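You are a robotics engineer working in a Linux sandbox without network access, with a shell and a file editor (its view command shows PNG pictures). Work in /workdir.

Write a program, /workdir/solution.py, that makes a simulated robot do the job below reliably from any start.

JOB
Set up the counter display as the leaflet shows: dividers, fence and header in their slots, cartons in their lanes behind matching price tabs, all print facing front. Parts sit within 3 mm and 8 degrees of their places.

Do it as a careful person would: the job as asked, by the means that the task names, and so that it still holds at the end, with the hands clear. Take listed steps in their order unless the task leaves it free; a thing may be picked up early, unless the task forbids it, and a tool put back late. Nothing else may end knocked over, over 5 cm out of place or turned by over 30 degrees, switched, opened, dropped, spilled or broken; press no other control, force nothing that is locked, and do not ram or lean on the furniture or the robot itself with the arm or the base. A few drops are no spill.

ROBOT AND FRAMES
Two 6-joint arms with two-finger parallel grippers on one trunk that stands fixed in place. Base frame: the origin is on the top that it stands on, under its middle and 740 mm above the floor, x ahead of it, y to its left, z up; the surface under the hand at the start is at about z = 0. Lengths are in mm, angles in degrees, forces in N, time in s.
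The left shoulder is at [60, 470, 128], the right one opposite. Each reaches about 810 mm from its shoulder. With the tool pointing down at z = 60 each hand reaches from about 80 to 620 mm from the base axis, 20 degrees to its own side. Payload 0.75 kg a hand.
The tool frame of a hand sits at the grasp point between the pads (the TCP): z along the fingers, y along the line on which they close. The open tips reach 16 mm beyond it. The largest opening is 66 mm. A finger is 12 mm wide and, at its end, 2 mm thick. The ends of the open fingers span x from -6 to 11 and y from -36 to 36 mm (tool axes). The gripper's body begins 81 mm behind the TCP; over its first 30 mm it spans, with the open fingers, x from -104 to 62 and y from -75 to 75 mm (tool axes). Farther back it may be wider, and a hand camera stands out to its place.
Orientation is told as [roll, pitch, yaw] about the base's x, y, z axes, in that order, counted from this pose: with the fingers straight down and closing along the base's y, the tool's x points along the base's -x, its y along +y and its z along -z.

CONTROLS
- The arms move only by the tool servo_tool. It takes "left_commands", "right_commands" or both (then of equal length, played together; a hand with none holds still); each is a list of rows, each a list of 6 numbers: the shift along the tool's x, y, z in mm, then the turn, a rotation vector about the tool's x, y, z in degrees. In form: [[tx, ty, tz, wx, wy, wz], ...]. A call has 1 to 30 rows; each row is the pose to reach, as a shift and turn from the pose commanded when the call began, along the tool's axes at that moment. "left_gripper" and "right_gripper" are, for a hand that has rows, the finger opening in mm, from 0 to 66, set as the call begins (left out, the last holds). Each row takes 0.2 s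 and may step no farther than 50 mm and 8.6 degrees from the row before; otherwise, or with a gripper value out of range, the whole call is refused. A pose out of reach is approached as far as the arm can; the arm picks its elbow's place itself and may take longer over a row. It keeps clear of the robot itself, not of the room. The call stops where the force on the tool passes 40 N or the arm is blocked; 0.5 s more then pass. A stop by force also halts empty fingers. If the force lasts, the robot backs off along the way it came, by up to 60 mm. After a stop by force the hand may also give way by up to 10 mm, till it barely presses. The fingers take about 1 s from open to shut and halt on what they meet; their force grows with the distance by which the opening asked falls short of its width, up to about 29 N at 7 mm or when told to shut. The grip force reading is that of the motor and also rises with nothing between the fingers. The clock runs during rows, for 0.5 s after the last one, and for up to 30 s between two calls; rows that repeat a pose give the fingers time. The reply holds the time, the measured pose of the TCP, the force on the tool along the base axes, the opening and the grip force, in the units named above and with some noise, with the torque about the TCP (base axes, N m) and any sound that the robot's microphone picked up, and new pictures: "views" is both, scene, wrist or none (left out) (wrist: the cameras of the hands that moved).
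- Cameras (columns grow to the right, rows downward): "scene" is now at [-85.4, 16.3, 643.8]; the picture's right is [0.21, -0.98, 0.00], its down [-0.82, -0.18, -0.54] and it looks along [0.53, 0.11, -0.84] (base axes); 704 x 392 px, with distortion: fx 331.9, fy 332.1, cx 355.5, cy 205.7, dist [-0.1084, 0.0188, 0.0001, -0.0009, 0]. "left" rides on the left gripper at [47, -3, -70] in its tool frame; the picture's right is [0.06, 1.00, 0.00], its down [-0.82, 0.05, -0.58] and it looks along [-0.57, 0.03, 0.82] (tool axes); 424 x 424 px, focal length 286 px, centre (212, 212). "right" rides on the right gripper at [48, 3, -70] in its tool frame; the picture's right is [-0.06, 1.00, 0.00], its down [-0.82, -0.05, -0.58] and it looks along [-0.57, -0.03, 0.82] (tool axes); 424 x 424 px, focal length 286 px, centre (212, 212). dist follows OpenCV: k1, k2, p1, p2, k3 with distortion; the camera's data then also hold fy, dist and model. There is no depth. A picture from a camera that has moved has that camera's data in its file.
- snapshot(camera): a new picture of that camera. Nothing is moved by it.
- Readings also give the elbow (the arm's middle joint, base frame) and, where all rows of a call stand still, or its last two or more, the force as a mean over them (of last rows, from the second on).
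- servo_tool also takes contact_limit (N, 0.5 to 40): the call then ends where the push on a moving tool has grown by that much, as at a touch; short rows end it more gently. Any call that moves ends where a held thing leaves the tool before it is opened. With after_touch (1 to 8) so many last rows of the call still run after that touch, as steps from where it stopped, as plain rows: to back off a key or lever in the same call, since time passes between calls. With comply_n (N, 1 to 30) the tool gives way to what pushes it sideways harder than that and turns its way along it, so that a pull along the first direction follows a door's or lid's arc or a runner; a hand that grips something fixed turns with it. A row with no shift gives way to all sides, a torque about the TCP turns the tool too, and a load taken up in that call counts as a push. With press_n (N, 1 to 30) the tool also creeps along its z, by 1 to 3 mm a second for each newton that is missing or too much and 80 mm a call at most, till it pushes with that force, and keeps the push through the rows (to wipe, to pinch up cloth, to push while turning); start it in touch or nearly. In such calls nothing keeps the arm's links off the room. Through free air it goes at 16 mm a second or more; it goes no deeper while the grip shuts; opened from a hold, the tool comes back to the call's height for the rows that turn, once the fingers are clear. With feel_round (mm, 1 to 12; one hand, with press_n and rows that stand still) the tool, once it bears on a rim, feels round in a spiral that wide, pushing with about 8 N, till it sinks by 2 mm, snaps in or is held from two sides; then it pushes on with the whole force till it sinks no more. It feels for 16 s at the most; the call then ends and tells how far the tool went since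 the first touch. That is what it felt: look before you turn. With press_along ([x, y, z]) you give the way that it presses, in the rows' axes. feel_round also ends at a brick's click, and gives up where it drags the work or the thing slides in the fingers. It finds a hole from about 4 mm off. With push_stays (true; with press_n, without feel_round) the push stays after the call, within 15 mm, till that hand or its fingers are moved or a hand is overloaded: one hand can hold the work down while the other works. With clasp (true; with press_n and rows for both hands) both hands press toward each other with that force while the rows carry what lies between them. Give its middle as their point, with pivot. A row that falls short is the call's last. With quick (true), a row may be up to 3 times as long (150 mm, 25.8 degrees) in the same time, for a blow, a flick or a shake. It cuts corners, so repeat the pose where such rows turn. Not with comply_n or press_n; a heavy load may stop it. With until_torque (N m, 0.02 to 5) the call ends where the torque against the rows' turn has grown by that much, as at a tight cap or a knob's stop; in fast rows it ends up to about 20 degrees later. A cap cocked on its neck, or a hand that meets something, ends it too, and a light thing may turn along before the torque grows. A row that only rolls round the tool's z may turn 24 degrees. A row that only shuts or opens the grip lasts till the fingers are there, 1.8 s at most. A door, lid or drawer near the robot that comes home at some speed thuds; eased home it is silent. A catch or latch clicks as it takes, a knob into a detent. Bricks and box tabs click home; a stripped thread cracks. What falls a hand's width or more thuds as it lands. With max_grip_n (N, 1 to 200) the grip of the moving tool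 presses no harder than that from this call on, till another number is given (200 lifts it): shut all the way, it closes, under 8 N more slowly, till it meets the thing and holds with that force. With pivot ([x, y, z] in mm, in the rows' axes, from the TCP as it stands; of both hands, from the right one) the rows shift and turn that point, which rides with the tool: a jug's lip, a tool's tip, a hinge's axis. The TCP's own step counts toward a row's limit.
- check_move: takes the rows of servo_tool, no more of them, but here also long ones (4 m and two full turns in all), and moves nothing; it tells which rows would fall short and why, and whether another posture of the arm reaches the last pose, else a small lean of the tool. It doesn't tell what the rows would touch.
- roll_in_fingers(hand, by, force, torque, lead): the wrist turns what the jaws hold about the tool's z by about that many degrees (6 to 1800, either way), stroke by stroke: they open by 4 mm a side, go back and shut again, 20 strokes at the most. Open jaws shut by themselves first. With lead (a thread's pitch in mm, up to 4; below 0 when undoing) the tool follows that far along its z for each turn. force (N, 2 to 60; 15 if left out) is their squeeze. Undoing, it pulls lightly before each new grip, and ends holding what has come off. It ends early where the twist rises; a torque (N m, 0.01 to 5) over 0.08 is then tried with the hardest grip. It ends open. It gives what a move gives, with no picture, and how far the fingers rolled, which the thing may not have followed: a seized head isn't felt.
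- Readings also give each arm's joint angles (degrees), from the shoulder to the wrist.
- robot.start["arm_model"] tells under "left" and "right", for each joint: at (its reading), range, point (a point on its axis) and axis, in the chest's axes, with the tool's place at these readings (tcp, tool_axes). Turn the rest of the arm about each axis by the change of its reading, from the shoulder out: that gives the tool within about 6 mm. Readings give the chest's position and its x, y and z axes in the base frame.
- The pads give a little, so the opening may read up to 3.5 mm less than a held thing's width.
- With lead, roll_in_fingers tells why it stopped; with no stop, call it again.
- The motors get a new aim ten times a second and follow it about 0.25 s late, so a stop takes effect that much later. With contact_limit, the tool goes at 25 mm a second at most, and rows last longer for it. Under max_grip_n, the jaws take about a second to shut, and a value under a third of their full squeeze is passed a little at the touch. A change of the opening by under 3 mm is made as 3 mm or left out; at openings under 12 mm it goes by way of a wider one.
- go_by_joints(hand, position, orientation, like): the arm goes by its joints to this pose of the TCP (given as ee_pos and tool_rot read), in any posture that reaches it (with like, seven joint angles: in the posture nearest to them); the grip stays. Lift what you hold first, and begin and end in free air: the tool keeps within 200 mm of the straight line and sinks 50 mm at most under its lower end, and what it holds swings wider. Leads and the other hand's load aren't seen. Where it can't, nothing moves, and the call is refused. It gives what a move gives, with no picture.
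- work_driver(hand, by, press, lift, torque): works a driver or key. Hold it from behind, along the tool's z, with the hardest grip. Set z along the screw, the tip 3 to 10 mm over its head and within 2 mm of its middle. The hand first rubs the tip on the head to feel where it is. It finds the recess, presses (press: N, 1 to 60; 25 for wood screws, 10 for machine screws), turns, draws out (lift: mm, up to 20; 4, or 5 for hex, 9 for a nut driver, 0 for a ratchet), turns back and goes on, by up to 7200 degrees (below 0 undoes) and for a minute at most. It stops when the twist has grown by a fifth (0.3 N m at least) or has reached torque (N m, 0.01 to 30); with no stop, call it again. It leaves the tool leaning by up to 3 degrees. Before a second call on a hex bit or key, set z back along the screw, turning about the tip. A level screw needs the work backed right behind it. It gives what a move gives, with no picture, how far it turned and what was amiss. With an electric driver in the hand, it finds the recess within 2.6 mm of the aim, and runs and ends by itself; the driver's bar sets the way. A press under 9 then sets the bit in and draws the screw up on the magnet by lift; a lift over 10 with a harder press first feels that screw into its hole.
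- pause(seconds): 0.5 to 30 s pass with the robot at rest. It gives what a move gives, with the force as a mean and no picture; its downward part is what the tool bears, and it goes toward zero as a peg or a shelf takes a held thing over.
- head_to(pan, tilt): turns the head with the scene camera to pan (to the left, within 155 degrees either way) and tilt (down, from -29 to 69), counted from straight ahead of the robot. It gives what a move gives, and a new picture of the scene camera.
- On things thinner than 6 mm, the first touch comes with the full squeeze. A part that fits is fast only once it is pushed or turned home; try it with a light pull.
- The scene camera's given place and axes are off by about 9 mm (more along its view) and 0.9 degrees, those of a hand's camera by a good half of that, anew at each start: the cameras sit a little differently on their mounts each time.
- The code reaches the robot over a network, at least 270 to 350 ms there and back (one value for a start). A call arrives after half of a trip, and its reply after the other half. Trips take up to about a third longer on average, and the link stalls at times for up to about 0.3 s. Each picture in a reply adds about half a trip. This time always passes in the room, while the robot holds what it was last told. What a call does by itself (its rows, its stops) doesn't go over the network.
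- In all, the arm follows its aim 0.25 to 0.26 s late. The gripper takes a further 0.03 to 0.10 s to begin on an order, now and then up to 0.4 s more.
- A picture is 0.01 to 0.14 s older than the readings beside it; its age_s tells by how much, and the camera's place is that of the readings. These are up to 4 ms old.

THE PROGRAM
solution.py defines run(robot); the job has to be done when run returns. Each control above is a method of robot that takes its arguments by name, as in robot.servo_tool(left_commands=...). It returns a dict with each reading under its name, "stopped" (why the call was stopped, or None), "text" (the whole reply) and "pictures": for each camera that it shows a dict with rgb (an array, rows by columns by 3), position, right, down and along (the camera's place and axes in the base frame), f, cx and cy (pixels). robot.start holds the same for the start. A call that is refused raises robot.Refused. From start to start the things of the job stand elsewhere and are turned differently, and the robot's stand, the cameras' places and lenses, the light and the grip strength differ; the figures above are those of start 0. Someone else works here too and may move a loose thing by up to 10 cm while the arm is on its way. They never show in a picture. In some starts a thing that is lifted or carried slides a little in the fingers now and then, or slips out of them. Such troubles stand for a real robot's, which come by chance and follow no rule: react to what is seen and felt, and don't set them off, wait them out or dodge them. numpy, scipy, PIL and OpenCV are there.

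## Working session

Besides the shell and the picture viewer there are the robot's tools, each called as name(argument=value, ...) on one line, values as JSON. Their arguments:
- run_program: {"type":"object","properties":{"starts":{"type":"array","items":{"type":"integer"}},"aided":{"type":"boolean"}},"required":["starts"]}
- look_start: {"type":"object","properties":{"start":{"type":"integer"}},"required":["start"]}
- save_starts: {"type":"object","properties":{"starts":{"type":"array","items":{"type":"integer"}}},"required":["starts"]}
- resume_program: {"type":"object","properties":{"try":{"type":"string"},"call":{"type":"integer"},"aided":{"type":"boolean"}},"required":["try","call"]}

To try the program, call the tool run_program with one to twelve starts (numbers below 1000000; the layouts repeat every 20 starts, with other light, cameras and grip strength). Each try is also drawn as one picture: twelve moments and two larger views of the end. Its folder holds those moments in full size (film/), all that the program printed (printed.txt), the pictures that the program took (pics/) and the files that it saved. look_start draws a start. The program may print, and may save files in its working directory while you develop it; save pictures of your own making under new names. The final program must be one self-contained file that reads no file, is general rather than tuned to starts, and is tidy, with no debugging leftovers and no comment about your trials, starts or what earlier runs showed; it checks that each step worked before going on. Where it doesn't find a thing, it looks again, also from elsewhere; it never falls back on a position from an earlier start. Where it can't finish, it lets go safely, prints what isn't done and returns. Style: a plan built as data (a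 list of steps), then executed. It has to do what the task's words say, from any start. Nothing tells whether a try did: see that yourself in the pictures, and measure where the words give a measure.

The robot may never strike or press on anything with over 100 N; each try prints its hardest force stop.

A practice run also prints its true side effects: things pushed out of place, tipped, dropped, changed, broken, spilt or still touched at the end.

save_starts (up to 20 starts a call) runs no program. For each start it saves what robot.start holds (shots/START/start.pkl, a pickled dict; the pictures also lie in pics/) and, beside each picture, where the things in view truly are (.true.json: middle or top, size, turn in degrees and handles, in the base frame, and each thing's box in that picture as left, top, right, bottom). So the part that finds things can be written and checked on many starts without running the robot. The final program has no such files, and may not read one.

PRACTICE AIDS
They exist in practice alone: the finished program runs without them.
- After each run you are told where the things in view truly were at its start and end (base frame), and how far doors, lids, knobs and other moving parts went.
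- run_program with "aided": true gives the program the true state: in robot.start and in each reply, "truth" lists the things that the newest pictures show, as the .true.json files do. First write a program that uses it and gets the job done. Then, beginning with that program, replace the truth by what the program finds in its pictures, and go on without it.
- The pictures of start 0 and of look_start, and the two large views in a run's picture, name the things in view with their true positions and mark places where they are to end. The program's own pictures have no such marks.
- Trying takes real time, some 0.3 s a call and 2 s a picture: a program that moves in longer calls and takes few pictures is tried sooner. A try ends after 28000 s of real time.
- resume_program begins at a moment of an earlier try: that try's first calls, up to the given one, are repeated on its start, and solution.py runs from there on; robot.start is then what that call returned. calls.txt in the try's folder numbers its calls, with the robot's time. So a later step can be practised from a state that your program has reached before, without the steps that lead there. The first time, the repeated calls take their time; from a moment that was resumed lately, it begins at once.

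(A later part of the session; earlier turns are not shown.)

```bash
cd /workdir && cat src/a_job.py src/b_shapes.py
```

```text
"""Sets up the counter display that the leaflet shows, with two arms.

Everything in the room is modelled as boxes. The head camera finds the tray and the loose parts; each arm then
learns its own errors from pictures of the tray. A part is looked at closely before it is gripped, measured again
in the hand over its place while the other hand's camera watches, eased in by feel, and checked when it stands free.

Lengths are in mm and angles in degrees. A pose is a 4 x 4 matrix, in the base frame unless said otherwise.
"""
import itertools
from collections import Counter, namedtuple
from contextlib import suppress
from functools import cached_property, lru_cache, partial

import cv2
import numpy as np
from numpy.linalg import inv, norm
from scipy import ndimage
from scipy.spatial.transform import Rotation

# ------------------------------------------------------------------------------------------------------- the job

# A part's own frame is in its middle; its print faces -x and z is up. Bite is how far down the fingers take it.
Kind = namedtuple('Kind', 'name size colour bite')
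DIVIDER = Kind('divider', (3, 143, 36), 'white', 22)
FENCE = Kind('fence', (3, 196, 36), 'red', 18)
HEADER = Kind('header', (3, 196, 140), 'yellow', 27)
ORANGE_TAB = Kind('orange tab', (3, 38, 32), 'orange', 16)
TEAL_TAB = Kind('teal tab', (3, 38, 32), 'teal', 16)
PURPLE_TAB = Kind('purple tab', (3, 38, 32), 'purple', 16)
PEGS = Kind('peg carton', (39, 54, 58), 'orange', 17)
STRAWS = Kind('straw carton', (59, 39, 95), 'teal', 24)
LIGHTS = Kind('tea light carton', (39, 54, 58), 'purple', 17)

# A step puts one part at x, y and yaw in the tray's frame. Its gates are the rims that the part has to pass on
# the way down: the rim's height over the tray's floor, and how far along x the part keeps off its place there.
Step = namedtuple('Step', 'kind x y yaw gates')
COMB, FENCE_POST, HEADER_POST, CLIP, LANE, ROW = 13.7, 20.0, 40.0, 12.7, 36.0, 58.0
# The cartons at the ends of a lane go in first and close to its ends, which leaves the last one the most room.
ROW_OF_THREE = ((41.2, ((LANE, -6),)), (-41.2, ((LANE, 6),)), (0.5, ((ROW, -0.3), (LANE, -0.3))))
PLAN = [
    *[Step(DIVIDER, 0, y, 90, ((COMB, 0),)) for y in (82.5, 22.5, -22.5, -82.5)],
    Step(FENCE, -81.25, 0, 0, ((FENCE_POST, 0),)),
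    Step(PURPLE_TAB, -103.3, -52.5, 0, ((CLIP, 0),)),
    Step(TEAL_TAB, -103.3, 0, 0, ((CLIP, 0),)),
    Step(ORANGE_TAB, -103.3, 52.5, 0, ((CLIP, 0),)),
    *[Step(LIGHTS, x, -52.5, 0, gates) for x, gates in ROW_OF_THREE],
    *[Step(PEGS, x, 52.5, 0, gates) for x, gates in ROW_OF_THREE],
    Step(STRAWS, 31.2, 0, 0, ((ROW, -6), (LANE, -6))),
    Step(STRAWS, -29.8, 0, 0, ((STRAWS.size[2], -7), (LANE, -5), (COMB, 1.5))),
    Step(HEADER, 82.3, 0, 0, ((HEADER_POST, 0),)),
]
SPARE_SLOT = PLAN[0]._replace(y=52.5)  # where a divider can wait for the other arm


class Setback(Exception):
    """Something did not go as planned; the step is tried again from a fresh look."""


class Slip(Setback):
    """A part has left the fingers."""

    def __init__(self, part):
        super().__init__(f'the {part.kind.name} slipped out of the fingers')
        self.part = part


# --------------------------------------------------------------------------------------------------------- poses

def shift(x, y, z):
    T = np.eye(4)
    T[:3, 3] = x, y, z
    return T


def turn(axis, angle):
    """Turn about the axis 'x', 'y' or 'z'."""
    i, j = {'x': (1, 2), 'y': (2, 0), 'z': (0, 1)}[axis]
    T = np.eye(4)
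    T[i, i] = T[j, j] = np.cos(np.radians(angle))
    T[j, i] = np.sin(np.radians(angle))
    T[i, j] = -T[j, i]
    return T


def motion(numbers):
    """The pose for a shift and a rotation vector, or the poses for rows of them."""
    numbers = np.asarray(numbers, float)
    T = np.tile(np.eye(4), numbers.shape[:-1] + (1, 1))
    T[..., :3, 3] = numbers[..., :3]
    T[..., :3, :3] = Rotation.from_rotvec(numbers[..., 3:], degrees=True).as_matrix()
    return T


def six(T):
    """Shift and rotation vector of a pose."""
    return np.r_[T[:3, 3], Rotation.from_matrix(T[:3, :3]).as_rotvec(degrees=True)]


def apply(T, points):
    return points @ T[:3, :3].T + T[:3, 3]


def apart(A, B):
    """Distance and angle between two poses."""
    d = six(inv(A) @ B)
    return norm(d[:3]), norm(d[3:])


def up(T, height):
    return shift(0, 0, height) @ T


def turn_of(T):
    """A pose without its shift."""
    return shift(*-T[:3, 3]) @ T


QUARTER_TURNS = motion(np.c_[np.zeros((24, 3)), Rotation.create_group('O').as_rotvec(degrees=True)]).round()


def levelling(T):
    """The quarter turn of a pose's own frame that brings its z nearest to upright."""
    return max(QUARTER_TURNS, key=lambda turned: ((T @ turned)[2, 2], turned.trace()))


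def grid(*ranges):
    """All combinations of values; each range is (reach to either side, step), or 0 for none."""
    axes = [np.arange(-(r[0] // r[1]), r[0] // r[1] + 1) * r[1] if r else [0] for r in ranges]
    return np.stack(np.meshgrid(*axes, indexing='ij'), -1).reshape(-1, len(ranges))


# -------------------------------------------------------------------------------------------------------- shapes

COLOURS = {  # of faces that look up, where white is 200
    'table': (148, 141, 133), 'mat': (62, 72, 91), 'wood': (170, 138, 98), 'white': (200, 200, 200),
    'grey': (95, 98, 104), 'black': (48, 48, 48), 'red': (195, 72, 68), 'yellow': (235, 195, 52),
    'green': (55, 115, 78), 'orange': (228, 130, 70), 'purple': (122, 92, 163), 'teal': (60, 138, 143),
}
MAT, FLOOR = 12.0, 17.6  # heights of the mat on the board and of the tray's floor


class Body:
    """Boxes (x0, x1, y0, y1, z0, z1, colour) at a pose."""

    def __init__(self, boxes, pose):
        self.pose = pose
        spans = np.array([box[:6] for box in boxes], float).reshape(-1, 3, 2)
        self.low, self.high = spans.min(2), spans.max(2)
        self.colours = np.array([COLOURS[box[6]] for box in boxes], float)

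    @cached_property
    def rims(self):
        """Points along the boxes' edges: place, step along, the two faces' normals, box, way to a corner, length."""
        rows = []
        for box, (low, high) in enumerate(zip(self.low, self.high)):
            for a, su, sv in itertools.product(range(3), (-1, 1), (-1, 1)):
                u, v, length = (a + 1) % 3, (a + 2) % 3, high[a] - low[a]
                n = int(np.clip(length, 1, 300))
                along = (np.arange(n) + 0.5) * length / n
                row = np.zeros((n, 15))
                row[:, [u, v]] = (high if su > 0 else low)[u], (high if sv > 0 else low)[v]
                row[:, [3 + a, 6 + u, 9 + v, 12, 14]] = length / n, su, sv, box, length
                row[:, a], row[:, 13] = low[a] + along, np.minimum(along, along[::-1])
                rows.append(row)
        return np.vstack(rows)

    @cached_property
    def shell(self):
        """Points all over the boxes' faces, closer on small boxes."""
        points = []
        for low, high in zip(self.low, self.high):
            counts = np.ceil((high - low) / np.clip(np.median(high - low) / 3, 5, 16)).astype(int) + 1
            cells = np.indices(counts).reshape(3, -1).T / (counts - 1)
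            points.append(low + cells[((cells == 0) | (cells == 1)).any(1)] * (high - low))
        return np.vstack(points)

    def distance(self, points, limit):
        """How near the points come, up to a limit."""
        points = apply(inv(self.pose), points)
        near = ((points > self.low.min(0) - limit) & (points < self.high.max(0) + limit)).all(1)
        if not near.any():
            return limit
        beyond = np.maximum(self.low - points[near, None], points[near, None] - self.high)
        return min(limit, (norm(beyond.clip(0), axis=2) + beyond.max(2).clip(None, 0)).min())

    def cast(self, origin, rays):
        """For each ray: the depth at which it meets the body, the box, and the z of that face's normal."""
        origin, rays = apply(inv(self.pose), origin), rays @ self.pose[:3, :3]
        slopes = (1 / np.where(np.abs(rays) < 1e-9, 1e-9, rays)).astype(np.float32).T[:, :, None]
        a, b = (slopes * (side - origin).astype(np.float32).T[:, None] for side in (self.low, self.high))
        enter = np.minimum(a, b)
        depth = enter.max(0)
        depth[(depth > np.maximum(a, b).min(0)) | (depth < 0)] = np.inf
        ray, box = np.arange(len(rays)), depth.argmin(1)
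        axis = enter[:, ray, box].argmax(0)
        grazing = np.abs(rays[ray, axis]) < 0.08 * norm(rays, axis=1)  # such a face mirrors what lies behind it
        return np.where(grazing, np.inf, depth[ray, box]), box, -np.sign(rays[ray, axis]) * self.pose[2, axis]


class Part(Body):
    """One of the things to be placed."""

    def __init__(self, kind, pose):
        x, y, z = self.half = np.array(kind.size) / 2
        boxes = [(-x, x, -y, y, -z, z, kind.colour)]
        if kind is HEADER:
            boxes.append((-x - 0.05, -x, -y, y, z - 42, z, 'green'))
        super().__init__(boxes, pose)
        self.kind = kind
        self.thin = x < 3
        self.corners = self.half * list(itertools.product((-1, 1), repeat=3))
        self.rack = None
        self.prints = None  # a carton's top, once it was seen from close by
        self.faced = kind in (DIVIDER, FENCE)  # whether it is known which side is the front
        self.doubted = False  # whether it may have toppled
        self.marks = CARTON_MARKS if not self.thin else {DIVIDER: (), FENCE: (), HEADER: HEADER_MARKS}.get(kind, TAB_MARKS)

    def height(self):
        """From its lowest corner up to its middle."""
        return np.abs(self.pose[2, :3]) @ self.half


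# What is printed on a part, as boxes in parts of its half size, and how much of each box the print covers.
# A carton has a band, a name and a label on the front, a bar code on the back and a name on the top.
CARTON_MARKS = ((-1, -1, -1, 1, 0.68, 1, 1.0), (-1, -1, -0.4, 0.4, -0.15, 0.55, 0.4),
                (-1, -1, -0.75, 0.75, -0.65, -0.25, 1.0), (1, 1, -0.78, 0.78, -0.8, -0.25, 1.0),
                (-0.65, 0.65, -0.4, 0.4, 1, 1, 0.4))
TAB_MARKS = ((-1, -1, -0.8, 0.8, -0.06, 0.56, 0.6),)
HEADER_MARKS = ((-1, -1, -1, 1, 0.4, 1, 1.0),)
FACE = np.c_[np.ones(13 * 13), grid((0.9, 0.148), (0.9, 0.148))]  # spots all over the back, in the same measure


def tray_boxes():
    boxes = [(-112.3, 91.9, -107.9, 107.9, -3, 0, 'white')]
    slots = (np.arange(12) - 5.5) * 15
    for side in (-1, 1):
        boxes.append((side * 72.3, side * 75.2, -92, 92, 0, COMB, 'grey'))
        boxes += [(side * 61.25, side * 72.3, a, b, 0, COMB, 'grey')
                  for a, b in zip([-92, *slots + 1.87], [*slots - 1.87, 92])]
    posts = [(-81.25, 0, 98.8, FENCE_POST), (82.3, 0, 98.8, HEADER_POST)]
    posts += [(-103.3, y, 19.65, CLIP) for y in (-52.5, 0, 52.5)]
    for (x, y, end, height), side in itertools.product(posts, (-1, 1)):
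        boxes.append((x - 4.7, x + 4.7, y + side * end, y + side * (end + 3.7), 0, height, 'grey'))
        boxes += [(x + jaw * 2, x + jaw * 4.7, y + side * (end - 5.85), y + side * end, 0, height, 'grey')
                  for jaw in (-1, 1)]
    return boxes


def rack_boxes(part):
    """The wooden blocks between which a thin part stands at first, in its own frame."""
    end, foot = part.half[1] - 2, -part.half[2]
    return [(jaw * 2, jaw * 7.5, side * max(end - 24, 0), side * end, foot, foot + 10, 'wood')
            for jaw in (-1, 1) for side in (-1, 1)]


def hand_boxes(gap):
    """A hand in its tool frame."""
    finger = [(-4, 10, 3, 6, 16), (-10, 12, 7, -8, 6), (-18, 14, 14, -30, -8), (-30, 22, 28, -81, -30)]
    boxes = [(x0, x1, side * gap / 2, side * (gap / 2 + thick), z0, z1, 'black')
             for x0, x1, thick, z0, z1 in finger for side in (-1, 1)]
    return boxes + [(-45, 62, -75, 75, -111, -81, 'black'), (-130, 30, -30, 30, -150, -90, 'black'),
                    (-45, 45, -45, 45, -235, -150, 'black'), (30, 64, -20, 20, -81, -60, 'black')]


# In the tray's frame: the board, the table, and the room kept free for the leaflet that leans behind the board.
BOARD = (-144.4, 173.2, -388.7, 386.4)
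BOARD_BOXES = [(*BOARD, MAT - FLOOR - 1, MAT - FLOOR, 'mat'), (*BOARD, -FLOOR, MAT - FLOOR - 1, 'wood')]
TABLE_BOXES = [(-900, 900, -1200, 1200, -60, -FLOOR, 'table')]
LEAFLET_BOXES = [(BOARD[1] + 20 + 0.55 * z, 600, -260, 340, z - FLOOR, z + 50 - FLOOR, 'table')
                 for z in range(0, 300, 50)]
```

```bash
cd /workdir && cat src/d_find.py src/z_dev.py build.sh dev/drop_tail.py
```

```text
# Hue, its tolerance, and the least saturation, in the plane of log(red / green) and log(blue / green).
HUES = {'red': (-5, 20, 0.4), 'orange': (-45, 20, 0.38), 'yellow': (-83, 14, 0.4), 'green': (-142, 22, 0.2),
        'teal': (181, 18, 0.14), 'purple': (58, 26, 0.17)}


def colour_masks(view, white):
    """For each colour the pixels that show it, given how white looks to this camera."""
    image = view.image * 212 / white + 8
    chroma = np.log(image[..., 0] / image[..., 1]) + 1j * np.log(image[..., 2] / image[..., 1])
    masks = {name: (np.abs(np.angle(chroma * np.exp(-1j * np.radians(hue)), deg=True)) < spread)
             & (np.abs(chroma) > least) for name, (hue, spread, least) in HUES.items()}
    masks['white'] = (np.abs(chroma) < 0.17) & (image[..., 1] > 118)
    masks['black'] = (np.abs(chroma) < 0.17) & (image[..., 1] < 75)
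    return {name: mask & (view.free > 0) for name, mask in masks.items()}


def filled(mask):
    return ndimage.binary_fill_holes(ndimage.binary_closing(mask, iterations=2))


def outline(view, points, grow=0):
    """The pixels within the hull of some points."""
    mask = np.zeros(view.free.shape, np.uint8)
    pixels, depth = view.project(points)
    if (depth > 5).any():
        hull = cv2.convexHull((pixels[depth > 5].clip(-3000, 3000) * 16).astype(np.int32))
        cv2.fillConvexPoly(mask, hull, 1, shift=4)
    return cv2.dilate(mask, np.ones((2 * grow + 1, 2 * grow + 1), np.uint8)) > 0


def hide(view, bodies, grow):
    """Takes what lies behind some bodies out of a view's free pixels."""
    for body in bodies:
        for low, high in zip(body.low, body.high):
            corners = low + np.indices((3, 3, 3)).reshape(3, -1).T / 2 * (high - low)
            view.free[outline(view, apply(body.pose, corners), grow)] = 0


def absence(view, masks, bodies, part):
    """The share of a part's pixels that show the bare mat or table instead."""
    inside = cv2.erode(outline(view, apply(part.pose, part.corners)).astype(np.uint8), np.ones((5, 5), np.uint8))
    pixels = np.argwhere(inside)[:, ::-1].astype(float)
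    pixels = pixels[::1 + len(pixels) // 400]
    pixels = pixels[view.read(view.free, pixels) > 0]
    if len(pixels) < 25:
        return 0
    pixels = pixels[view.cast(bodies, pixels)[1] == bodies.index(part)]
    bare = ~filled(masks[part.kind.colour]) & ~np.any([masks[name] for name in (*HUES, 'black')], 0)
    return view.read(bare, pixels).sum() / max(len(pixels), 25)


def silhouette_match(view, evidence, box, corners):
    """Slides the outline of the corners about a box of the evidence; gives the best score and the outline's shift."""
    pixels = view.project(corners)[0]
    margin = 2 + int(3 * view.focal[0] / view.project(corners.mean(0))[1])
    origin = np.floor(pixels.min(0)).astype(int) - margin
    size = np.ceil(pixels.max(0)).astype(int) + margin - origin + 1
    if size.max() > 900:
        return -1, (0, 0)
    inside = np.zeros(size[::-1], np.uint8)
    cv2.fillConvexPoly(inside, cv2.convexHull(((pixels - origin) * 16).astype(np.int32)), 255, cv2.LINE_AA, 4)
    inside = inside.astype(np.float32) / 255
    ring = cv2.dilate(inside, np.ones((2 * margin + 1, 2 * margin + 1), np.uint8)) - inside
    slack = np.maximum(np.array(box[2:]) - size, 0) // 2 + size // 4 + 3
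    corner = origin - slack
    patch = cv2.warpAffine(evidence, np.float32([[1, 0, -corner[0]], [0, 1, -corner[1]]]), tuple(size + 2 * slack))
    score = cv2.matchTemplate(patch, inside, cv2.TM_CCORR) - cv2.matchTemplate(patch.clip(0), ring, cv2.TM_CCORR)
    _, best, _, at = cv2.minMaxLoc(score)
    return best / inside.sum(), np.array(at) - slack


def find_parts(view, masks, kind, known, ground, most):
    """Parts of a kind that a view shows and the known parts don't explain, the surest first.

    They are taken to stand upright; ground(point) is the height under a point, or None outside the work area.
    """
    own = masks[kind.colour] | (masks['green'] & (kind is HEADER))
    if kind is not DIVIDER:
        own = filled(own)
    evidence = np.where(own, 1, -1).astype(np.float32)
    evidence[~own & (np.any([masks[name] for name in (*HUES, 'black')], 0) | (view.free == 0))] = 0
    for body in known:
        evidence[outline(view, apply(body.pose, body.shell), 2)] = 0
    probe, found = Part(kind, np.eye(4)), []
    yaws = np.arange(-90, 90, 3 if max(kind.size) > 100 else 10)
    while len(found) < most:
        _, _, boxes, middles = cv2.connectedComponentsWithStats((evidence > 0).astype(np.uint8))
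        best = (0.3 if max(kind.size) > 50 else 0.15, None)
        for box, middle in zip(boxes[1:], middles[1:]):
            scale = view.focal[0] / view.project(view.at_height(middle, MAT))[1]
            if not 0.02 < box[4] / scale ** 2 / np.prod(sorted(kind.size)[1:]) < 12:
                continue
            under = ground(view.at_height(middle, MAT + probe.half[2]))
            for yaw in yaws if under is not None else []:
                probe.pose, z = turn('z', yaw), under + probe.half[2]
                centre = view.at_height(box[:2] + box[2:4] / 2, z)
                corners = apply(probe.pose, probe.corners) + centre
                if probe.thin:  # its foot is hidden in a rack
                    corners[:, 2] = corners[:, 2].clip(under + 7)
                score, slid = silhouette_match(view, evidence, box[:4], corners)
                if score > best[0]:
                    best = score, shift(*view.at_height(box[:2] + box[2:4] / 2 + slid, z)) @ probe.pose
        if best[1] is None:
            break
        found.append(Part(kind, best[1]))
        evidence[outline(view, apply(best[1], probe.corners), 3)] = 0
    return found


def print_side(view, masks, bodies, part):
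    """1 if the view shows the part's print where its pose has it, -1 if the part is the other way round, else 0."""
    x, y, z = part.half
    side = np.sign(apply(inv(part.pose), view.pose[:3, 3])[0])
    mark, depths = ('green', (6, 30)) if part.kind is HEADER else ('white', (7, 17)) if part.thin else ('green', (3, 12))
    points = [(side * x, across, z - depth) for across in np.linspace(-0.8, 0.8, 25) * y
              for depth in np.linspace(*depths, 8)]
    pixels = view.shown(bodies, part, np.array(points))[1]
    if len(pixels) < 50:
        return 0
    marked, plain = (view.read(masks[name], pixels).mean() for name in (mark, part.kind.colour))
    return -side if marked > 0.12 else side if marked < 0.03 and plain > 0.7 else 0


def fit_fallen(part, looks, others):
    """Finds how a part lies, from its colour in several views with their masks; gives the share it explains."""
    rows = []
    for view, masks in looks:
        middle, depth = view.project(part.pose[:3, 3])
        reach = max(110, norm(part.half) + 50)
        pixels = middle + grid((reach, reach / 27.4), (reach, reach / 27.4)) * view.focal / depth
        pixels = pixels[view.read(view.free, pixels) > 0]
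        far, _, _, behind, _ = view.cast(others, pixels)
        coloured = view.read(filled(masks[part.kind.colour] | masks['green']), pixels)
        plain = view.read(filled(masks[part.kind.colour]), pixels)
        telling = (behind != part.colours[0]).any(1)
        if part.kind is DIVIDER:  # the table and all print look white as well
            telling = np.any([(behind == COLOURS[name]).all(1) for name in ('mat', 'wood', 'grey')], 0)
        votes = np.where(coloured, plain & telling, -1)
        rows.append(np.c_[np.tile(view.pose[:3, 3], (len(pixels), 1)), view.rays(pixels), far, votes][votes != 0])
    rows = np.vstack(rows).astype(np.float32)
    half, chance = part.half.astype(np.float32)[:, None], np.random.default_rng(0)

    def scores(poses, rows):
        back = inv(poses)[:, :3].astype(np.float32)
        origins, rays = back[:, :, :3] @ rows[:, :3].T + back[:, :, 3:], back[:, :, :3] @ rows[:, 3:6].T + 1e-9
        middle, spread = -origins / rays, half / np.abs(rays)
        return ((middle - spread).max(1) < np.minimum((middle + spread).min(1), rows[:, 6])) @ rows[:, 7]

    places = motion(np.c_[grid((90, 15), (90, 15), (60, 15)), np.zeros((13 * 13 * 9, 3))]) @ part.pose
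    pose = places[scores(places, rows[::7]).argmax()]
    sideways = np.cross(pose[:3, 3] - rows[:, :3], rows[:, 3:6])
    rows = rows[norm(sideways, axis=1) < (norm(part.half) + 20) * norm(rows[:, 3:6], axis=1)]
    poses = pose @ motion(np.c_[np.zeros((300, 3)), Rotation.random(300, random_state=0).as_rotvec(degrees=True)])
    for spread in np.geomspace(6, 0.5, 24):
        poses = poses[np.argsort(-scores(poses, rows))[:60]]
        poses = np.vstack([poses, poses[0] @ QUARTER_TURNS,
                           poses.repeat(4, 0) @ motion(chance.normal(0, spread, (240, 6)) * (1, 1, 1, 2, 2, 2))])
    part.pose = poses[0]
    return scores(poses[:1], rows)[0] / max((rows[:, 7] > 0).sum(), 100)


def ink(part, spots):
    """How much of a part the print covers at spots, given in parts of its half size."""
    return sum(mark[6] * ((spots >= mark[0:6:2]) & (spots <= mark[1:6:2])).all(1) for mark in part.marks)


def name_faces(part, looks, bodies):
    """Turns a part's own frame by quarter turns till its print lies where the views show it; else top up."""
    points, inked = [np.zeros((0, 3))], [[]]
    for (view, masks), side, axis in itertools.product(looks, (-1, 1), range(3)):
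        spots = side * np.roll(FACE, axis, 1)
        toward = apply(inv(part.pose), view.pose[:3, 3]) - spots.mean(0) * part.half
        if side * toward[axis] > 0.25 * norm(toward):
            seen, pixels = view.shown(bodies, part, spots * part.half)
            points.append(spots[seen])
            inked.append(~view.read(masks[part.kind.colour], pixels))
    alike = [turned for turned in QUARTER_TURNS if norm(part.half @ np.abs(turned[:3, :3]) - part.half) < 4]
    misfits = [norm(ink(part, np.vstack(points) @ turned[:3, :3]) - np.concatenate(inked))
               - 0.01 * (part.pose @ turned)[2, 2] for turned in alike]
    part.pose = part.pose @ alike[np.argmin(misfits)]


def plainness(view, masks, bodies, part, moves=np.eye(4)[None]):
    """After each of many moves of a carton: the share of the unprinted card on top that shows its colour."""
    spots = FACE[:, ::-1] @ levelling(part.pose)[:3, :3].T
    points = spots[ink(part, spots) == 0] * part.half
    points = apply(part.pose, points[view.shown(bodies, part, points)[0]])
    pixels = view.project(np.einsum('mij,pj->mpi', moves[:, :3, :3], points) + moves[:, None, :3, 3])[0]
    return view.read(masks[part.kind.colour], pixels).sum(1) / view.read(view.free, pixels).sum(1).clip(10)


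def finger_corners(gap, side):
    """Four corners of a finger's outline as its own camera sees it, in the tool frame."""
    corners = np.array([(-16.4, 4.0, -25), (-1.56, -0.12, 15.6), (8.1, 0.1, 16), (11.5, 2.2, -2)])
    return (corners + (0, gap / 2, 0)) * (1, side, 1)


def hide_fingers(view, mount, gap):
    """Takes the hand's own fingers out of a view's free pixels."""
    hidden = np.zeros_like(view.free)
    for side in (-1, 1):
        a, b, c, d = view.project(apply(view.pose @ inv(mount), finger_corners(gap, side)))[0]
        inner, outer = (p + 900 * (q - p) / norm(q - p) for p, q in ((b, a), (c, d)))
        outer[1] = min(outer[1], c[1] + 80)  # the finger's root stands out beyond that line
        cv2.fillPoly(hidden, [np.array([inner, b, c, outer, (outer[0], inner[1])]).astype(np.int32)], 1)
    view.free[cv2.dilate(hidden, np.ones((11, 11), np.uint8)) > 0] = 0


def fit_mount(pictures, gap, mount):
    """The true pose of a hand's camera in the tool frame, from the fingers' outlines in its pictures."""
    views = [View(picture, mount) for picture in pictures]
    brightest = np.max([picture['rgb'] for picture in pictures], 0)  # only the fingers are dark in all of them
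    steady = View({**pictures[0], 'rgb': brightest.clip(0.4 * np.percentile(brightest, 90))}, mount)

    def edges_in(view):
        points, across = [], []
        for side in (-1, 1):
            corners = finger_corners(gap, side)
            for a, b, first, last, count in zip(corners, corners[1:], (0.35, 0.2, 0.1), (0.95, 0.8, 0.9), (30, 8, 20)):
                along = np.subtract(*view.project(np.array([b, a]))[0])
                points.append(np.linspace(a + first * (b - a), a + last * (b - a), count))
                across.append(np.tile(side * along[::-1] * [1, -1] / norm(along), (count, 1)))
        points = np.vstack(points)
        return Edges(points, view.project(points)[0], np.vstack(across), np.full((len(points), 3), 3 ** -0.5),
                     np.full(len(points), 0.8))

    def move(change):
        for view in views:
            view.pose = inv(change) @ view.pose

    jump = search([steady], edges_in, np.eye(4), ((18, 1), (15, 1), (18, 1.5), 0, 0, 0), 1.5)
    move(jump)
    align(views, edges_in, move, shift(*mount[:3, 3]), (5, 5, 5, 0.3, 0.3, 0.3), (6, 4, 2, 2), jump)
    return views[0].pose




# ======== development tail ========
import pickle as _pk, time as _time, copy as _copy, os as _os, sys as _sys, traceback as _tb
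np.set_printoptions(precision=2, suppress=True, linewidth=200)
_S = dict(n=0, t=0.0, shop=None, k=0, cpu=_time.process_time())
_log = open('trace.txt', 'w', buffering=1)
def _say(*a): print('[%d %.0fs]' % (_S['n'], _S['t']), *a, file=_log)
class _Proxy:
    def __init__(s, r): s._r = r; s.start = r.start; s.Refused = r.Refused
    def __getattr__(s, name):
        def f(**kw):
            r = getattr(s._r, name)(**kw); _S['n'] += 1; _S['t'] = r.get('time_s', _S['t'])
            extra = {k: v for k, v in r.items() if not k.startswith(('left', 'right', 'chest', 'head', 'time', 'text', 'pictures', 'truth')) and v}
            extra.pop('stops so far', 0)
            if extra: _say('REPLY', extra)
            if 'time_s' in r: _S['last'] = r
            return r
        return f
def _light(b): return dict(low=b.low, high=b.high, colours=b.colours, pose=b.pose.copy(), kind=getattr(b, 'kind', None) and b.kind.name)
def _dump(tag, views, bodies, target, before, args):
    _S['k'] += 1; _os.makedirs('fits', exist_ok=True)
    _pk.dump(dict(tag=tag, n=_S['n'], views=[dict(pose=v.pose, focal=v.focal, centre=v.centre, free=np.packbits(v.free), png=cv2.imencode('.png', v.image.clip(0, 255).round().astype(np.uint8))[1]) for v in views],
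                  bodies=[_light(b) for b in bodies], target=[bodies.index(b) for b in target], before=before, args=args), open('fits/%03d.pkl' % _S['k'], 'wb'))
    return _S['k']
_fb, _fc = fit_body, fit_camera
def fit_body(body, views, bodies, frame, sigma, ranges=None, rating=None):
    T = body.pose; f = _fb(body, views, bodies, frame, sigma, ranges, rating); who = _sys._getframe(1).f_code.co_name
    k = _dump(who, views, bodies, [body], T, (frame, sigma, ranges))
    _say('  #%d body' % k, who, body.kind.name if isinstance(body, Part) else 'tray', '%.2f %d' % f[:2], 'moved', six(inv(frame) @ body.pose @ inv(T) @ frame), 'at', six(inv(_S['shop'].tray.pose) @ body.pose) if isinstance(body, Part) else six(body.pose)); return f
_fp = fit_print
def fit_print(body, view, frame, sigma, ranges):
    T = body.pose; f = _fp(body, view, frame, sigma, ranges); who = _sys._getframe(1).f_code.co_name
    k = _dump(who, [view], _S['shop'].things(), [body], T, (frame, sigma, ranges))
    _say('  #%d body' % k, who, body.kind.name, 'P%.2f' % f[0], 'moved', six(inv(frame) @ body.pose @ inv(T) @ frame), 'at', six(inv(_S['shop'].tray.pose) @ body.pose)); return f
def fit_camera(view, bodies, wanted, frame, sigma, ranges=None):
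    T = view.pose; f = _fc(view, bodies, wanted, frame, sigma, ranges); who = _sys._getframe(1).f_code.co_name
    k = _dump(who, [view], bodies, wanted, T, (frame, sigma, ranges))
    _say('  #%d cam' % k, who, '%.2f %d' % f[:2], six(inv(frame) @ view.pose @ inv(T) @ frame)); return f
def _wrap(cls, name, after):
    old = getattr(cls, name)
    def new(self, *a, **k):
        r = old(self, *a, **k); after(self, r, *a, **k); return r
    setattr(cls, name, new)
def _off(arm, goal): return np.r_[(arm.tool() - goal)[:3, 3], six(arm.tool() @ inv(goal))[3:]]
def _force(arm): return np.array(_S['last'][arm.side + '_ft_force'])
_wrap(Arm, 'settle', lambda s, r, goal, *a, **k: _say('  settle', s.side, _off(s, goal)))
_wrap(Arm, 'feel', lambda s, r, goal, *a, **k: _say('  feel', s.side, _off(s, goal), 'F', _force(s)))
_wrap(Arm, 'glide', lambda s, r, goal, *a, **k: k.get('free', True) or _say('  glide', s.side, _off(s, goal), 'F', _force(s)))
_wrap(Arm, 'set_gap', lambda s, r, *a, **k: _say('  gap', s.side, a, s.gap, _S['last'][s.side + '_grip_force']))
_wrap(Workshop, 'calibrate', lambda s, r, arm: _say('calibrated', arm.side, len(arm.sightings), arm.errors.round(2).tolist(), 'slack', arm.slack))
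_wrap(Workshop, 'plan_leg', lambda s, r, part, step: _say('LEG', part.kind.name, r and (r.arm.side, 'final' if r.stop is step else s.pose_of(r.stop)[:3, 3], round(r.cost), 'yaw %.0f tilt %.0f' % (np.degrees(np.arctan2(-r.grip[0, 1], r.grip[1, 1])), np.degrees(np.arcsin(r.grip[2, 0])))), 'cpu %.0f' % (_time.process_time() - _S['cpu'])))
_wrap(Workshop, '__init__', lambda s, r, robot: _S.update(shop=s))
_si = Setback.__init__
def _plain(o, seen):
    if isinstance(o, (Body, Arm, Workshop)):
        if id(o) not in seen:
            seen[id(o)] = d = {'_class': type(o).__name__}
            d.update({k: _plain(v, seen) for k, v in o.__dict__.items() if k not in ('robot', 'rims', 'shell', 'leg')})
        return seen[id(o)]
    if isinstance(o, Step): return ('Step', PLAN.index(o))
    if isinstance(o, Kind): return ('Kind', o.name)
    if isinstance(o, (list, tuple)): return (list if isinstance(o, list) else tuple)(_plain(x, seen) for x in o)
    if isinstance(o, dict): return {_plain(k, seen): _plain(v, seen) for k, v in o.items()}
    return o
def _save(name): _pk.dump(_plain(_S['shop'], {}), open(name, 'wb'))
def _setback(s, *a): _si(s, *a); _say('SETBACK', *a); _save('shop%d.pkl' % _S['n'])
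_wrap(Workshop, 'forget', lambda s, r, part: _say('FORGET', part.kind.name, part.pose[:3, 3], _sys._getframe(2).f_code.co_name))
_wrap(Workshop, 'accept', lambda s, r, part, step: _say('PLACED', PLAN.index(step), part.kind.name, six(inv(s.pose_of(step)) @ part.pose)))
_ff, _nf = fit_fallen, name_faces
def fit_fallen(part, looks, others):
    looks = list(looks); T = part.pose; r = _ff(part, looks, others)
    k = _dump('fallen', [v for v, _ in looks], others + [part], [part], T, None)
    _say('  #%d fallen' % k, part.kind.name, '%.2f' % r, len(looks), part.pose[:3, 3], part.pose[:3, :3].T.round(2).tolist()); return r
def name_faces(part, looks, bodies):
    _nf(part, looks, bodies); _say('  faces', part.pose[:3, :3].T.round(2).tolist())
_wrap(Workshop, 'righting_leg', lambda s, r, part: _say('RIGHT', part.kind.name, r.arm.side, round(r.cost), r.stop[:3, 3], r.stop[:3, 2], 'tool z', (part.pose @ r.grip)[:3, 2]))
_wrap(Workshop, 'inspect', lambda s, r, part: _say('INSPECTED', part.kind.name, part.pose[:3, 3], part.pose[:3, :3].T.round(2).tolist()))
_wrap(Workshop, 'slide', lambda s, r, part, arm, tool, way: _say('SLID', arm.side, way))
_wrap(Workshop, 'hold_out', lambda s, r, arm: _say('HELD OUT', arm.side, arm.gap))
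_wrap(Workshop, 'pick', lambda s, r, leg: _say('PICKED', leg.part.kind.name, leg.arm.side, leg.arm.gap, leg.stop is None))
_ps = print_side
def print_side(*a):
    r = _ps(*a); _say('  print side', r); return r
_wrap(Workshop, 'look_around', lambda s, r: _save('shop%d.pkl' % _S['n']))
Setback.__init__ = _setback
_run = run
def run(robot):
    t = _time.time()
    try: _run(_Proxy(robot))
    finally:
        print('cpu %.0f real %.0f' % (_time.process_time() - _S['cpu'], _time.time() - t))
        _pk.dump(dict(tray=_S['shop'].tray.pose, arms=[(a.side, a.sightings, a.errors, a.mount) for a in _S['shop'].arms]), open('state.pkl', 'wb'))
#!/bin/bash
# build.sh [final] [extra python]
cd /workdir
if [ "$1" = final ]; then cat src/[a-y]_*.py > solution.py; else cat src/[a-z]_*.py > solution.py; echo "$1" >> solution.py; fi
python -c "import ast;ast.parse(open('solution.py').read())" && wc -l solution.py
_send0, _dropped = Arm.send, set()
def _send(self, poses, **o):
    part = self.load
    if part and part.thin and part.kind not in _dropped and _sys._getframe(2).f_code.co_name == 'travel' and len(poses) > 6:
        if part.kind is not DIVIDER or _rng.random() < 0.4 or len(_S['shop'].placed) == 3:
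            _dropped.add(part.kind); k = int(len(poses) * _rng.uniform(0.35, 0.65)); sign = _rng.choice([-1, 1])
            _send0(self, poses[:k] + [poses[k - 1] @ turn('x', sign * a) for a in (6, 12)], **o)
            self.load = None; _say('DROP', part.kind.name, part.pose[:3, 3])
            _send0(self, [self.aim] * 3, **{self.side + '_gripper': 30})
            _send0(self, [self.aim @ turn('x', -sign * 6), poses[k - 1], poses[k]]); part.pose = self.tool() @ inv(self.grip)
            raise Slip(part)
    return _send0(self, poses, **o)
Arm.send = _send
TRIES = 8
def _run(robot):
    global _rng
    _rng = np.random.default_rng(int(robot.start['pictures']['scene']['rgb'].sum()))
    shop = Workshop(robot)
    shop.work(PLAN[:4])
    for step in PLAN[4:8]:
        shop.work([step])
        if any(arm.load for arm in shop.arms): shop.finish()
    shop.finish(); print([PLAN.index(step) for step in shop.placed])
```

```bash
cd /workdir && cat src/e_arm.py; sed -n 298,317p src/f_work.py
```

```text
# ---------------------------------------------------------------------------------------------------------- arms

SHOULDERS = {'left': (60, 470, 128), 'right': (60, -470, 128)}
DOWN = turn('y', 180)  # the tool pointing down, with its camera toward the robot
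JOINT_AXES = 'zyyzyz'  # waist, shoulder, elbow, forearm roll, wrist pitch, wrist roll
LOWEST, HIGHEST = np.array([-150, -85, 29, -100, 18, -168]), np.array([150, 65, 160, 100, 121, 168])
PLAY = np.array([0.16, 0.7, 0.3, 0.08, 0.08, 0.08])  # by how much a moving joint trails its command
WRIST = np.array([0, 0, -200])  # where its three axes meet, in the tool frame
OPEN = 66
FOREARM = [(-35, 35, -35, 35, -300, 30, 'black')]

# How far off an arm may be: joint zeros, joint gains, sag under weight, the pose of its foot and of its hand.
DOUBT = np.array([[3] * 6, [0.01] * 6, [0.01, 0.1, 0.2, 0.3, 0.2, 0.01], [20, 20, 1.5, 0.3, 0.3, 1],
                  [0.7, 0.7, 0.7, 0.3, 0.3, 0.3]])


def links(side, angles):
    """Poses of the six joints and of the tool."""
    poses = [shift(*SHOULDERS[side])]
    for axis, angle, offset in zip(JOINT_AXES, angles, (0, 0, (60, 0, 300), (0, 0, 300), 0, 0)):
        poses.append((poses[-1] @ shift(*offset) if offset else poses[-1]) @ turn(axis, angle))
    return poses[1:] + [poses[-1] @ shift(*-WRIST)]


def joint_angles(side, tool):
    """Angles that put the tool at a pose, or stretch the arm toward it."""
    x, y, z = apply(tool, WRIST) - SHOULDERS[side]
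    upper, crank = np.hypot(60, 300), np.arctan2(60, 300)
    reach = np.clip(norm([x, y, z]), 10, upper + 299.999)
    bend = np.arccos((reach ** 2 - upper ** 2 - 300 ** 2) / (600 * upper))
    lean = np.arctan2(np.hypot(x, y), z) - np.arccos((reach ** 2 + upper ** 2 - 300 ** 2) / (2 * upper * reach))
    waist, shoulder, elbow = np.degrees([np.arctan2(y, x), lean - crank, bend + crank])
    M = inv(turn('z', waist) @ turn('y', shoulder + elbow)) @ tool
    wrist = np.arctan2(M[1, 2], M[0, 2]), np.arccos(M[2, 2].clip(-1, 1)), np.arctan2(M[2, 1], -M[2, 0])
    return np.array([waist, shoulder, elbow, *np.degrees(wrist)])


def error_terms(side, angles):
    """What each joint's zero, gain and sag are multiplied by."""
    poses = links(side, angles)
    centres = np.array([(poses[1] + poses[2]) / 2, (poses[2] + poses[3]) / 2, poses[5] @ shift(0, 0, 80)])[:, :3, 3]
    torques = [np.cross((centres[first:] - T[:3, 3]).sum(0), (0, 0, -0.009)) @ T[:3, 'xyz'.index(axis)]
               for T, axis, first in zip(poses, JOINT_AXES, (0, 0, 1, 1, 2, 2))]
    return np.array([np.ones(6), angles - (0, 15, 80, 0, 80, 0), torques])


@lru_cache
def hand_shell(gap):
    return Body(hand_boxes(gap), np.eye(4)).shell


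def clearance(points, obstacles, limit=30):
    return min(body.distance(points, limit) for body in obstacles)


def width_in(part, grip):
    return part.kind.size[np.abs(grip[:3, 1]).argmax()]


class Arm:
    """One arm: its motors, a model of its errors learnt from pictures, and what it holds."""

    def __init__(self, robot, side):
        self.robot, self.side = robot, side
        self.inward = -1 if side == 'left' else 1
        self.note(robot.start)
        self.aim = self.reading  # the pose last commanded
        self.slack = np.zeros(6)  # command less reading, for joints in the middle of their play
        self.told_mount = self.mount = inv(self.reading) @ camera_pose(robot.start['pictures'][side])
        self.errors = np.zeros_like(DOUBT)
        self.patch = np.eye(4)  # what the model left over at the last sighting
        self.sightings = []
        self.white = None  # how its camera shows white
        self.load, self.grip = None, None  # the part held, and the tool's pose in that part's frame
        self.forearm = Body(FOREARM, np.eye(4)).shell

    def note(self, reply):
        roll, pitch, yaw = reply[self.side + '_tool_rot']
        self.reading = shift(*reply[self.side + '_ee_pos']) @ turn('z', yaw) @ turn('y', pitch) @ turn('x', roll) @ DOWN
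        self.angles = joint_angles(self.side, self.reading)
        self.gap, self.force = reply[self.side + '_finger_gap'], np.array(reply[self.side + '_ft_force'])

    # The model of its errors

    def foot(self):
        return shift(*SHOULDERS[self.side]) @ motion(self.errors[3]) @ inv(shift(*SHOULDERS[self.side]))

    def tool(self, angles=None):
        """Where the tool truly is at these motor angles, or now."""
        angles = self.angles if angles is None else angles
        angles = angles + (self.errors[:3] * error_terms(self.side, angles)).sum(0)
        return self.patch @ self.foot() @ links(self.side, angles)[-1] @ motion(self.errors[4])

    def solve(self, tool):
        """Motor angles that truly put the tool at a pose, or None if it is out of reach."""
        angles = joint_angles(self.side, inv(self.patch @ self.foot()) @ tool @ inv(motion(self.errors[4])))
        motors = angles - (self.errors[:3] * error_terms(self.side, angles - self.errors[0])).sum(0)
        return motors if angles[2] > 20 and ((motors > LOWEST) & (motors < HIGHEST)).all() else None

    def learn(self, angles, tool, information):
        """Fits the model to all sightings of the tool; information is that of this one, in the tool's axes."""
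        spread = inv(information + 1e-4 * np.eye(6)) + np.diag([0.3, 0.3, 0.3, 0.1, 0.1, 0.1]) ** 2
        self.sightings.append((angles, error_terms(self.side, angles), tool, inv(spread)))
        for _ in range(3 if len(self.sightings) < 12 else 1):
            normal, pull = np.diag(DOUBT.ravel() ** -2), -self.errors.ravel() / DOUBT.ravel() ** 2
            foot, hand = self.foot(), motion(self.errors[4])
            for motors, terms, seen, weight in self.sightings:
                poses = foot @ links(self.side, motors + (self.errors[:3] * terms).sum(0))
                back = inv(poses[-1] @ hand)
                turns = [(back @ T, 'xyz'.index(axis)) for T, axis in zip(poses, JOINT_AXES)]
                base = back @ foot @ shift(*SHOULDERS[self.side])
                turns += [(base, axis) for axis in range(3)]
                axes, points = (np.array([T[:3, axis if k else 3] for T, axis in turns]) for k in (1, 0))
                spins = np.c_[np.radians(np.cross(points, axes)), axes].T
                slopes = np.hstack([*(spins[:, :6] * row for row in terms), np.r_[base[:3, :3], np.zeros((3, 3))],
                                    spins[:, 6:], np.eye(6)])
                miss = six(back @ seen)
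                weight = weight / (1 + miss @ weight @ miss / 25) if len(self.sightings) > 12 else weight
                normal += slopes.T @ weight @ slopes
                pull += slopes.T @ weight @ miss
            self.errors += np.linalg.solve(normal, pull).reshape(DOUBT.shape)
        self.patch = motion(six(tool @ inv(self.tool(angles)) @ self.patch))

    # Its shape

    def bodies(self, angles=None):
        angles = self.angles if angles is None else angles
        return [Body(hand_boxes(self.gap), self.tool(angles)), Body(FOREARM, links(self.side, angles)[3])]

    def points(self, angles, gap, load=None, grip=None):
        """Points all over the hand, the forearm and a load."""
        tool = self.tool(angles)
        points = [apply(tool, hand_shell(round(gap))), apply(links(self.side, angles)[3], self.forearm)]
        return np.vstack(points + ([apply(tool @ inv(grip), load.shell)] if load else []))

    def picture(self):
        picture = self.robot.snapshot(camera=self.side)['pictures'][self.side]
        self.reading = camera_pose(picture) @ inv(self.told_mount)
        self.angles = joint_angles(self.side, self.reading)
        return picture

    def view(self, picture, angles=None):
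        """A picture of the hand's camera, placed where the model has that camera."""
        view = View(picture, self.tool(angles) @ self.mount)
        hide_fingers(view, self.mount, self.gap)
        return view

    def aimed(self, turned, point, distance):
        """The tool's pose, turned as given, from which its camera looks at a point."""
        return shift(*point - apply(turned @ self.mount, np.array([0, 0, distance]))) @ turned

    # Its moves

    def send(self, poses, **options):
        """Commands tool poses, as the motors read them, row by row."""
        while poses:
            rows = [six(inv(self.aim) @ pose) for pose in poses[:30]]
            rows = list(itertools.takewhile(lambda row: norm(row[3:]) < 165, rows))
            try:
                reply = self.robot.servo_tool(**{self.side + '_commands': np.array(rows).tolist()}, **options)
            except self.robot.Refused as refusal:
                raise Setback(f'a move was refused: {refusal}')
            self.note(reply)
            self.aim, poses = poses[len(rows) - 1], poses[len(rows):]
            trouble = reply['stopped'] or next((key for key in reply if 'out of reach' in key), None)
            if trouble:
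                self.aim = self.reading
            if self.load:
                part, part.pose = self.load, self.tool() @ inv(self.grip)
                if 'left the tool' in str(trouble) or self.gap < 0.3 * width_in(part, self.grip):
                    self.load = None
                    raise Slip(part)
            if trouble:
                raise Setback(f'the {self.side} arm stopped: {trouble}')

    def commands(self, waypoints, pace, ease=False):
        """Poses that lead the joints through waypoints at about pace mm a row, ahead of them by their play."""
        poses, here = [], self.angles
        for there in waypoints:
            distance, angle = apart(links(self.side, here)[-1], links(self.side, there)[-1])
            count = max(distance / pace, angle / 7, np.abs(there - here).max() / 7) * (1.6 if ease else 1)
            shares = np.linspace(0, 1, int(count) + 2)[1:]
            shares = (1 - np.cos(np.pi * shares)) / 2 if ease else shares
            lead = self.slack + PLAY * np.clip((there - here) / 0.05, -1, 1)
            poses += [links(self.side, here + share * (there - here) + lead)[-1] for share in shares]
            here = there
        filled = [self.aim]
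        for pose in poses:
            step = six(inv(filled[-1]) @ pose)
            count = int(max(norm(step[:3]) / 46, norm(step[3:]) / 8)) + 1
            filled += [filled[-1] @ motion(step * (i + 1) / count) for i in range(count)]
        return filled[1:]

    def move(self, waypoints, pace, ease=False, free=True, **options):
        """Goes through waypoints of motor angles; a move through free air also tells about the joints' slack."""
        before = ([self.angles] + waypoints)[-2]
        self.send(self.commands(waypoints, pace, ease), **options)
        if free and norm(self.force) < 10:
            lead = joint_angles(self.side, self.aim) - self.angles - PLAY * np.sign(waypoints[-1] - before)
            self.slack += 0.5 * (lead - self.slack) * (np.abs(waypoints[-1] - before) > 0.05)

    def line(self, goal):
        """Waypoints along the straight way to a pose."""
        start = self.tool()
        step = six(inv(start) @ goal)
        count = int(norm(step[:3]) / 20) + 1
        waypoints = [self.solve(start @ motion(step * (i + 1) / count)) for i in range(count)]
        if any(angles is None for angles in waypoints):
            raise Setback(f"a place is out of the {self.side} arm's reach")
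        return waypoints

    def glide(self, goal, pace=4.0, free=True):
        """Goes slowly and straight to a pose."""
        self.move(self.line(goal), pace, free=free)

    def settle(self, goal, within, tries=4):
        """Glides to a pose and corrects till the tool is within so much of it sideways."""
        for _ in range(tries):
            self.glide(goal, 3)
            off = (self.tool() - goal)[:3, 3]
            if off[2] > 3 and self.force[2] > 10:
                raise Setback(f'the {self.side} hand met something on its way down')
            if np.hypot(*off[:2]) < within and abs(off[2]) < 1.5:
                return

    def feel(self, goal, quick, slow):
        """Creeps to a pose while the wrist sways by two rotation vectors, so that a part finds past a rim."""
        poses = self.commands(self.line(goal), max(apart(self.tool(), goal)[0], 0.1) / 59)
        shares = np.linspace(0, 1, len(poses))[:, None]
        turns = np.sin(42 * shares) * quick + np.sin(15.7 * shares) * slow
        turns *= np.minimum(0.4 + shares, 12 * (1 - shares)).clip(0, 1)
        self.send(list(poses @ shift(*WRIST) @ motion(np.c_[0 * turns, turns]) @ shift(*-WRIST)))

    def set_gap(self, gap, force=200, rows=1):
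        self.send([self.aim] * rows, **{self.side + '_gripper': gap, 'max_grip_n': force})

    def raised(self, angles, height):
        """Motor angles with the tool straight above at a height, drawn in as far as the arm's reach needs."""
        tool = self.tool(angles)
        toward = np.r_[SHOULDERS[self.side][:2] - tool[:2, 3], 0]
        for share in np.arange(0, 0.4, 0.02):
            found = self.solve(shift(*share * toward) @ up(tool, height - tool[2, 3]))
            if found is not None:
                return found
        return angles

    def travel(self, goal, obstacles, margin=14, least=5, **options):
        """Goes to a pose by the lowest way that keeps the hand and its load clear, by the margin if it can."""
        start, end = self.angles, self.solve(goal)
        if end is None:
            raise Setback(f"a place is out of the {self.side} arm's reach")
        gap = max(self.gap, options.get(self.side + '_gripper', 0))

        def room(angles):
            return clearance(self.points(angles, gap, self.load, self.grip), obstacles, margin)

        def tightest(a, b, need):
            count = int(max(apart(self.tool(a), self.tool(b))[0] / 14, np.abs(b - a).max() / 5)) + 2
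            spare = 0
            for angles in np.linspace(a, b, count)[1:-1]:
                spare = min(spare, room(angles) - need)
                if spare < least - margin:
                    break
            return spare

        def ways():
            yield [start, end]
            top = max(self.tool(start)[2, 3], goal[2, 3])
            for rise in (0, 20, 45, 75, 110, 150, 200):
                yield [self.raised(start, top + rise), self.raised(end, top + rise)]
            a, b = (self.raised(angles, max(top, 220)) for angles in (start, end))
            for share in (0.7, 0.4):  # the wrist turns while the arm is swung outward
                yield [a, a * (share, 1, 1, 1, 1, 1), b * (share, 1, 1, 1, 1, 1), b]

        first, last, best = room(start) - 2, room(end) - 2, (-np.inf, None)
        for index, way in enumerate(ways()):
            near = index == 0 and apart(self.tool(start), goal)[0] < 80
            spare = min(*(tightest(a, b, min(first, last) if near else margin) for a, b in zip(way, way[1:])),
                        tightest(start, way[0], first), tightest(way[-1], end, last))
            if spare > best[0]:
                best = spare, way + [end]
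            if spare >= 0:
                break
        if best[0] < least - margin:
            raise Setback(f'no clear way for the {self.side} arm')
        waypoints = [b for a, b in zip([start] + best[1], best[1]) if np.abs(b - a).max() > 0.3] or [end]
        self.move(waypoints, 40, ease=True, **options)


        hide(view, self.other(arm).bodies(), 2)
        expected = view.pose
        fit = fit_camera(view, self.things(), [self.tray], arm.tool(), (1.2, 1.2, 1.2, 0.3, 0.3, 0.3))
        if fit.share < 0.4 or fit.count < 25:
            view.pose = expected
        elif np.abs(arm.angles - arm.sightings[-1][0]).max() < 0.1:
            view.pose = expected
            self.move_tray(self.tray_in(view, 1)[0])
        else:
            arm.learn(arm.angles, view.pose @ inv(arm.mount), fit.information)
        return view

    # Planning

    def effort(self, arm, part, grip, pose, rise, more=()):
        """How awkward it is to have the part at a pose with a grip and to lift it from there; inf if impossible."""
        low, high = arm.solve(pose @ grip), arm.solve(up(pose @ grip, rise))
        if low is None or high is None:
            return np.inf
        room = clearance(arm.points(low, min(OPEN, width_in(part, grip) + 10)), [*self.obstacles(part), *more], 10)
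```

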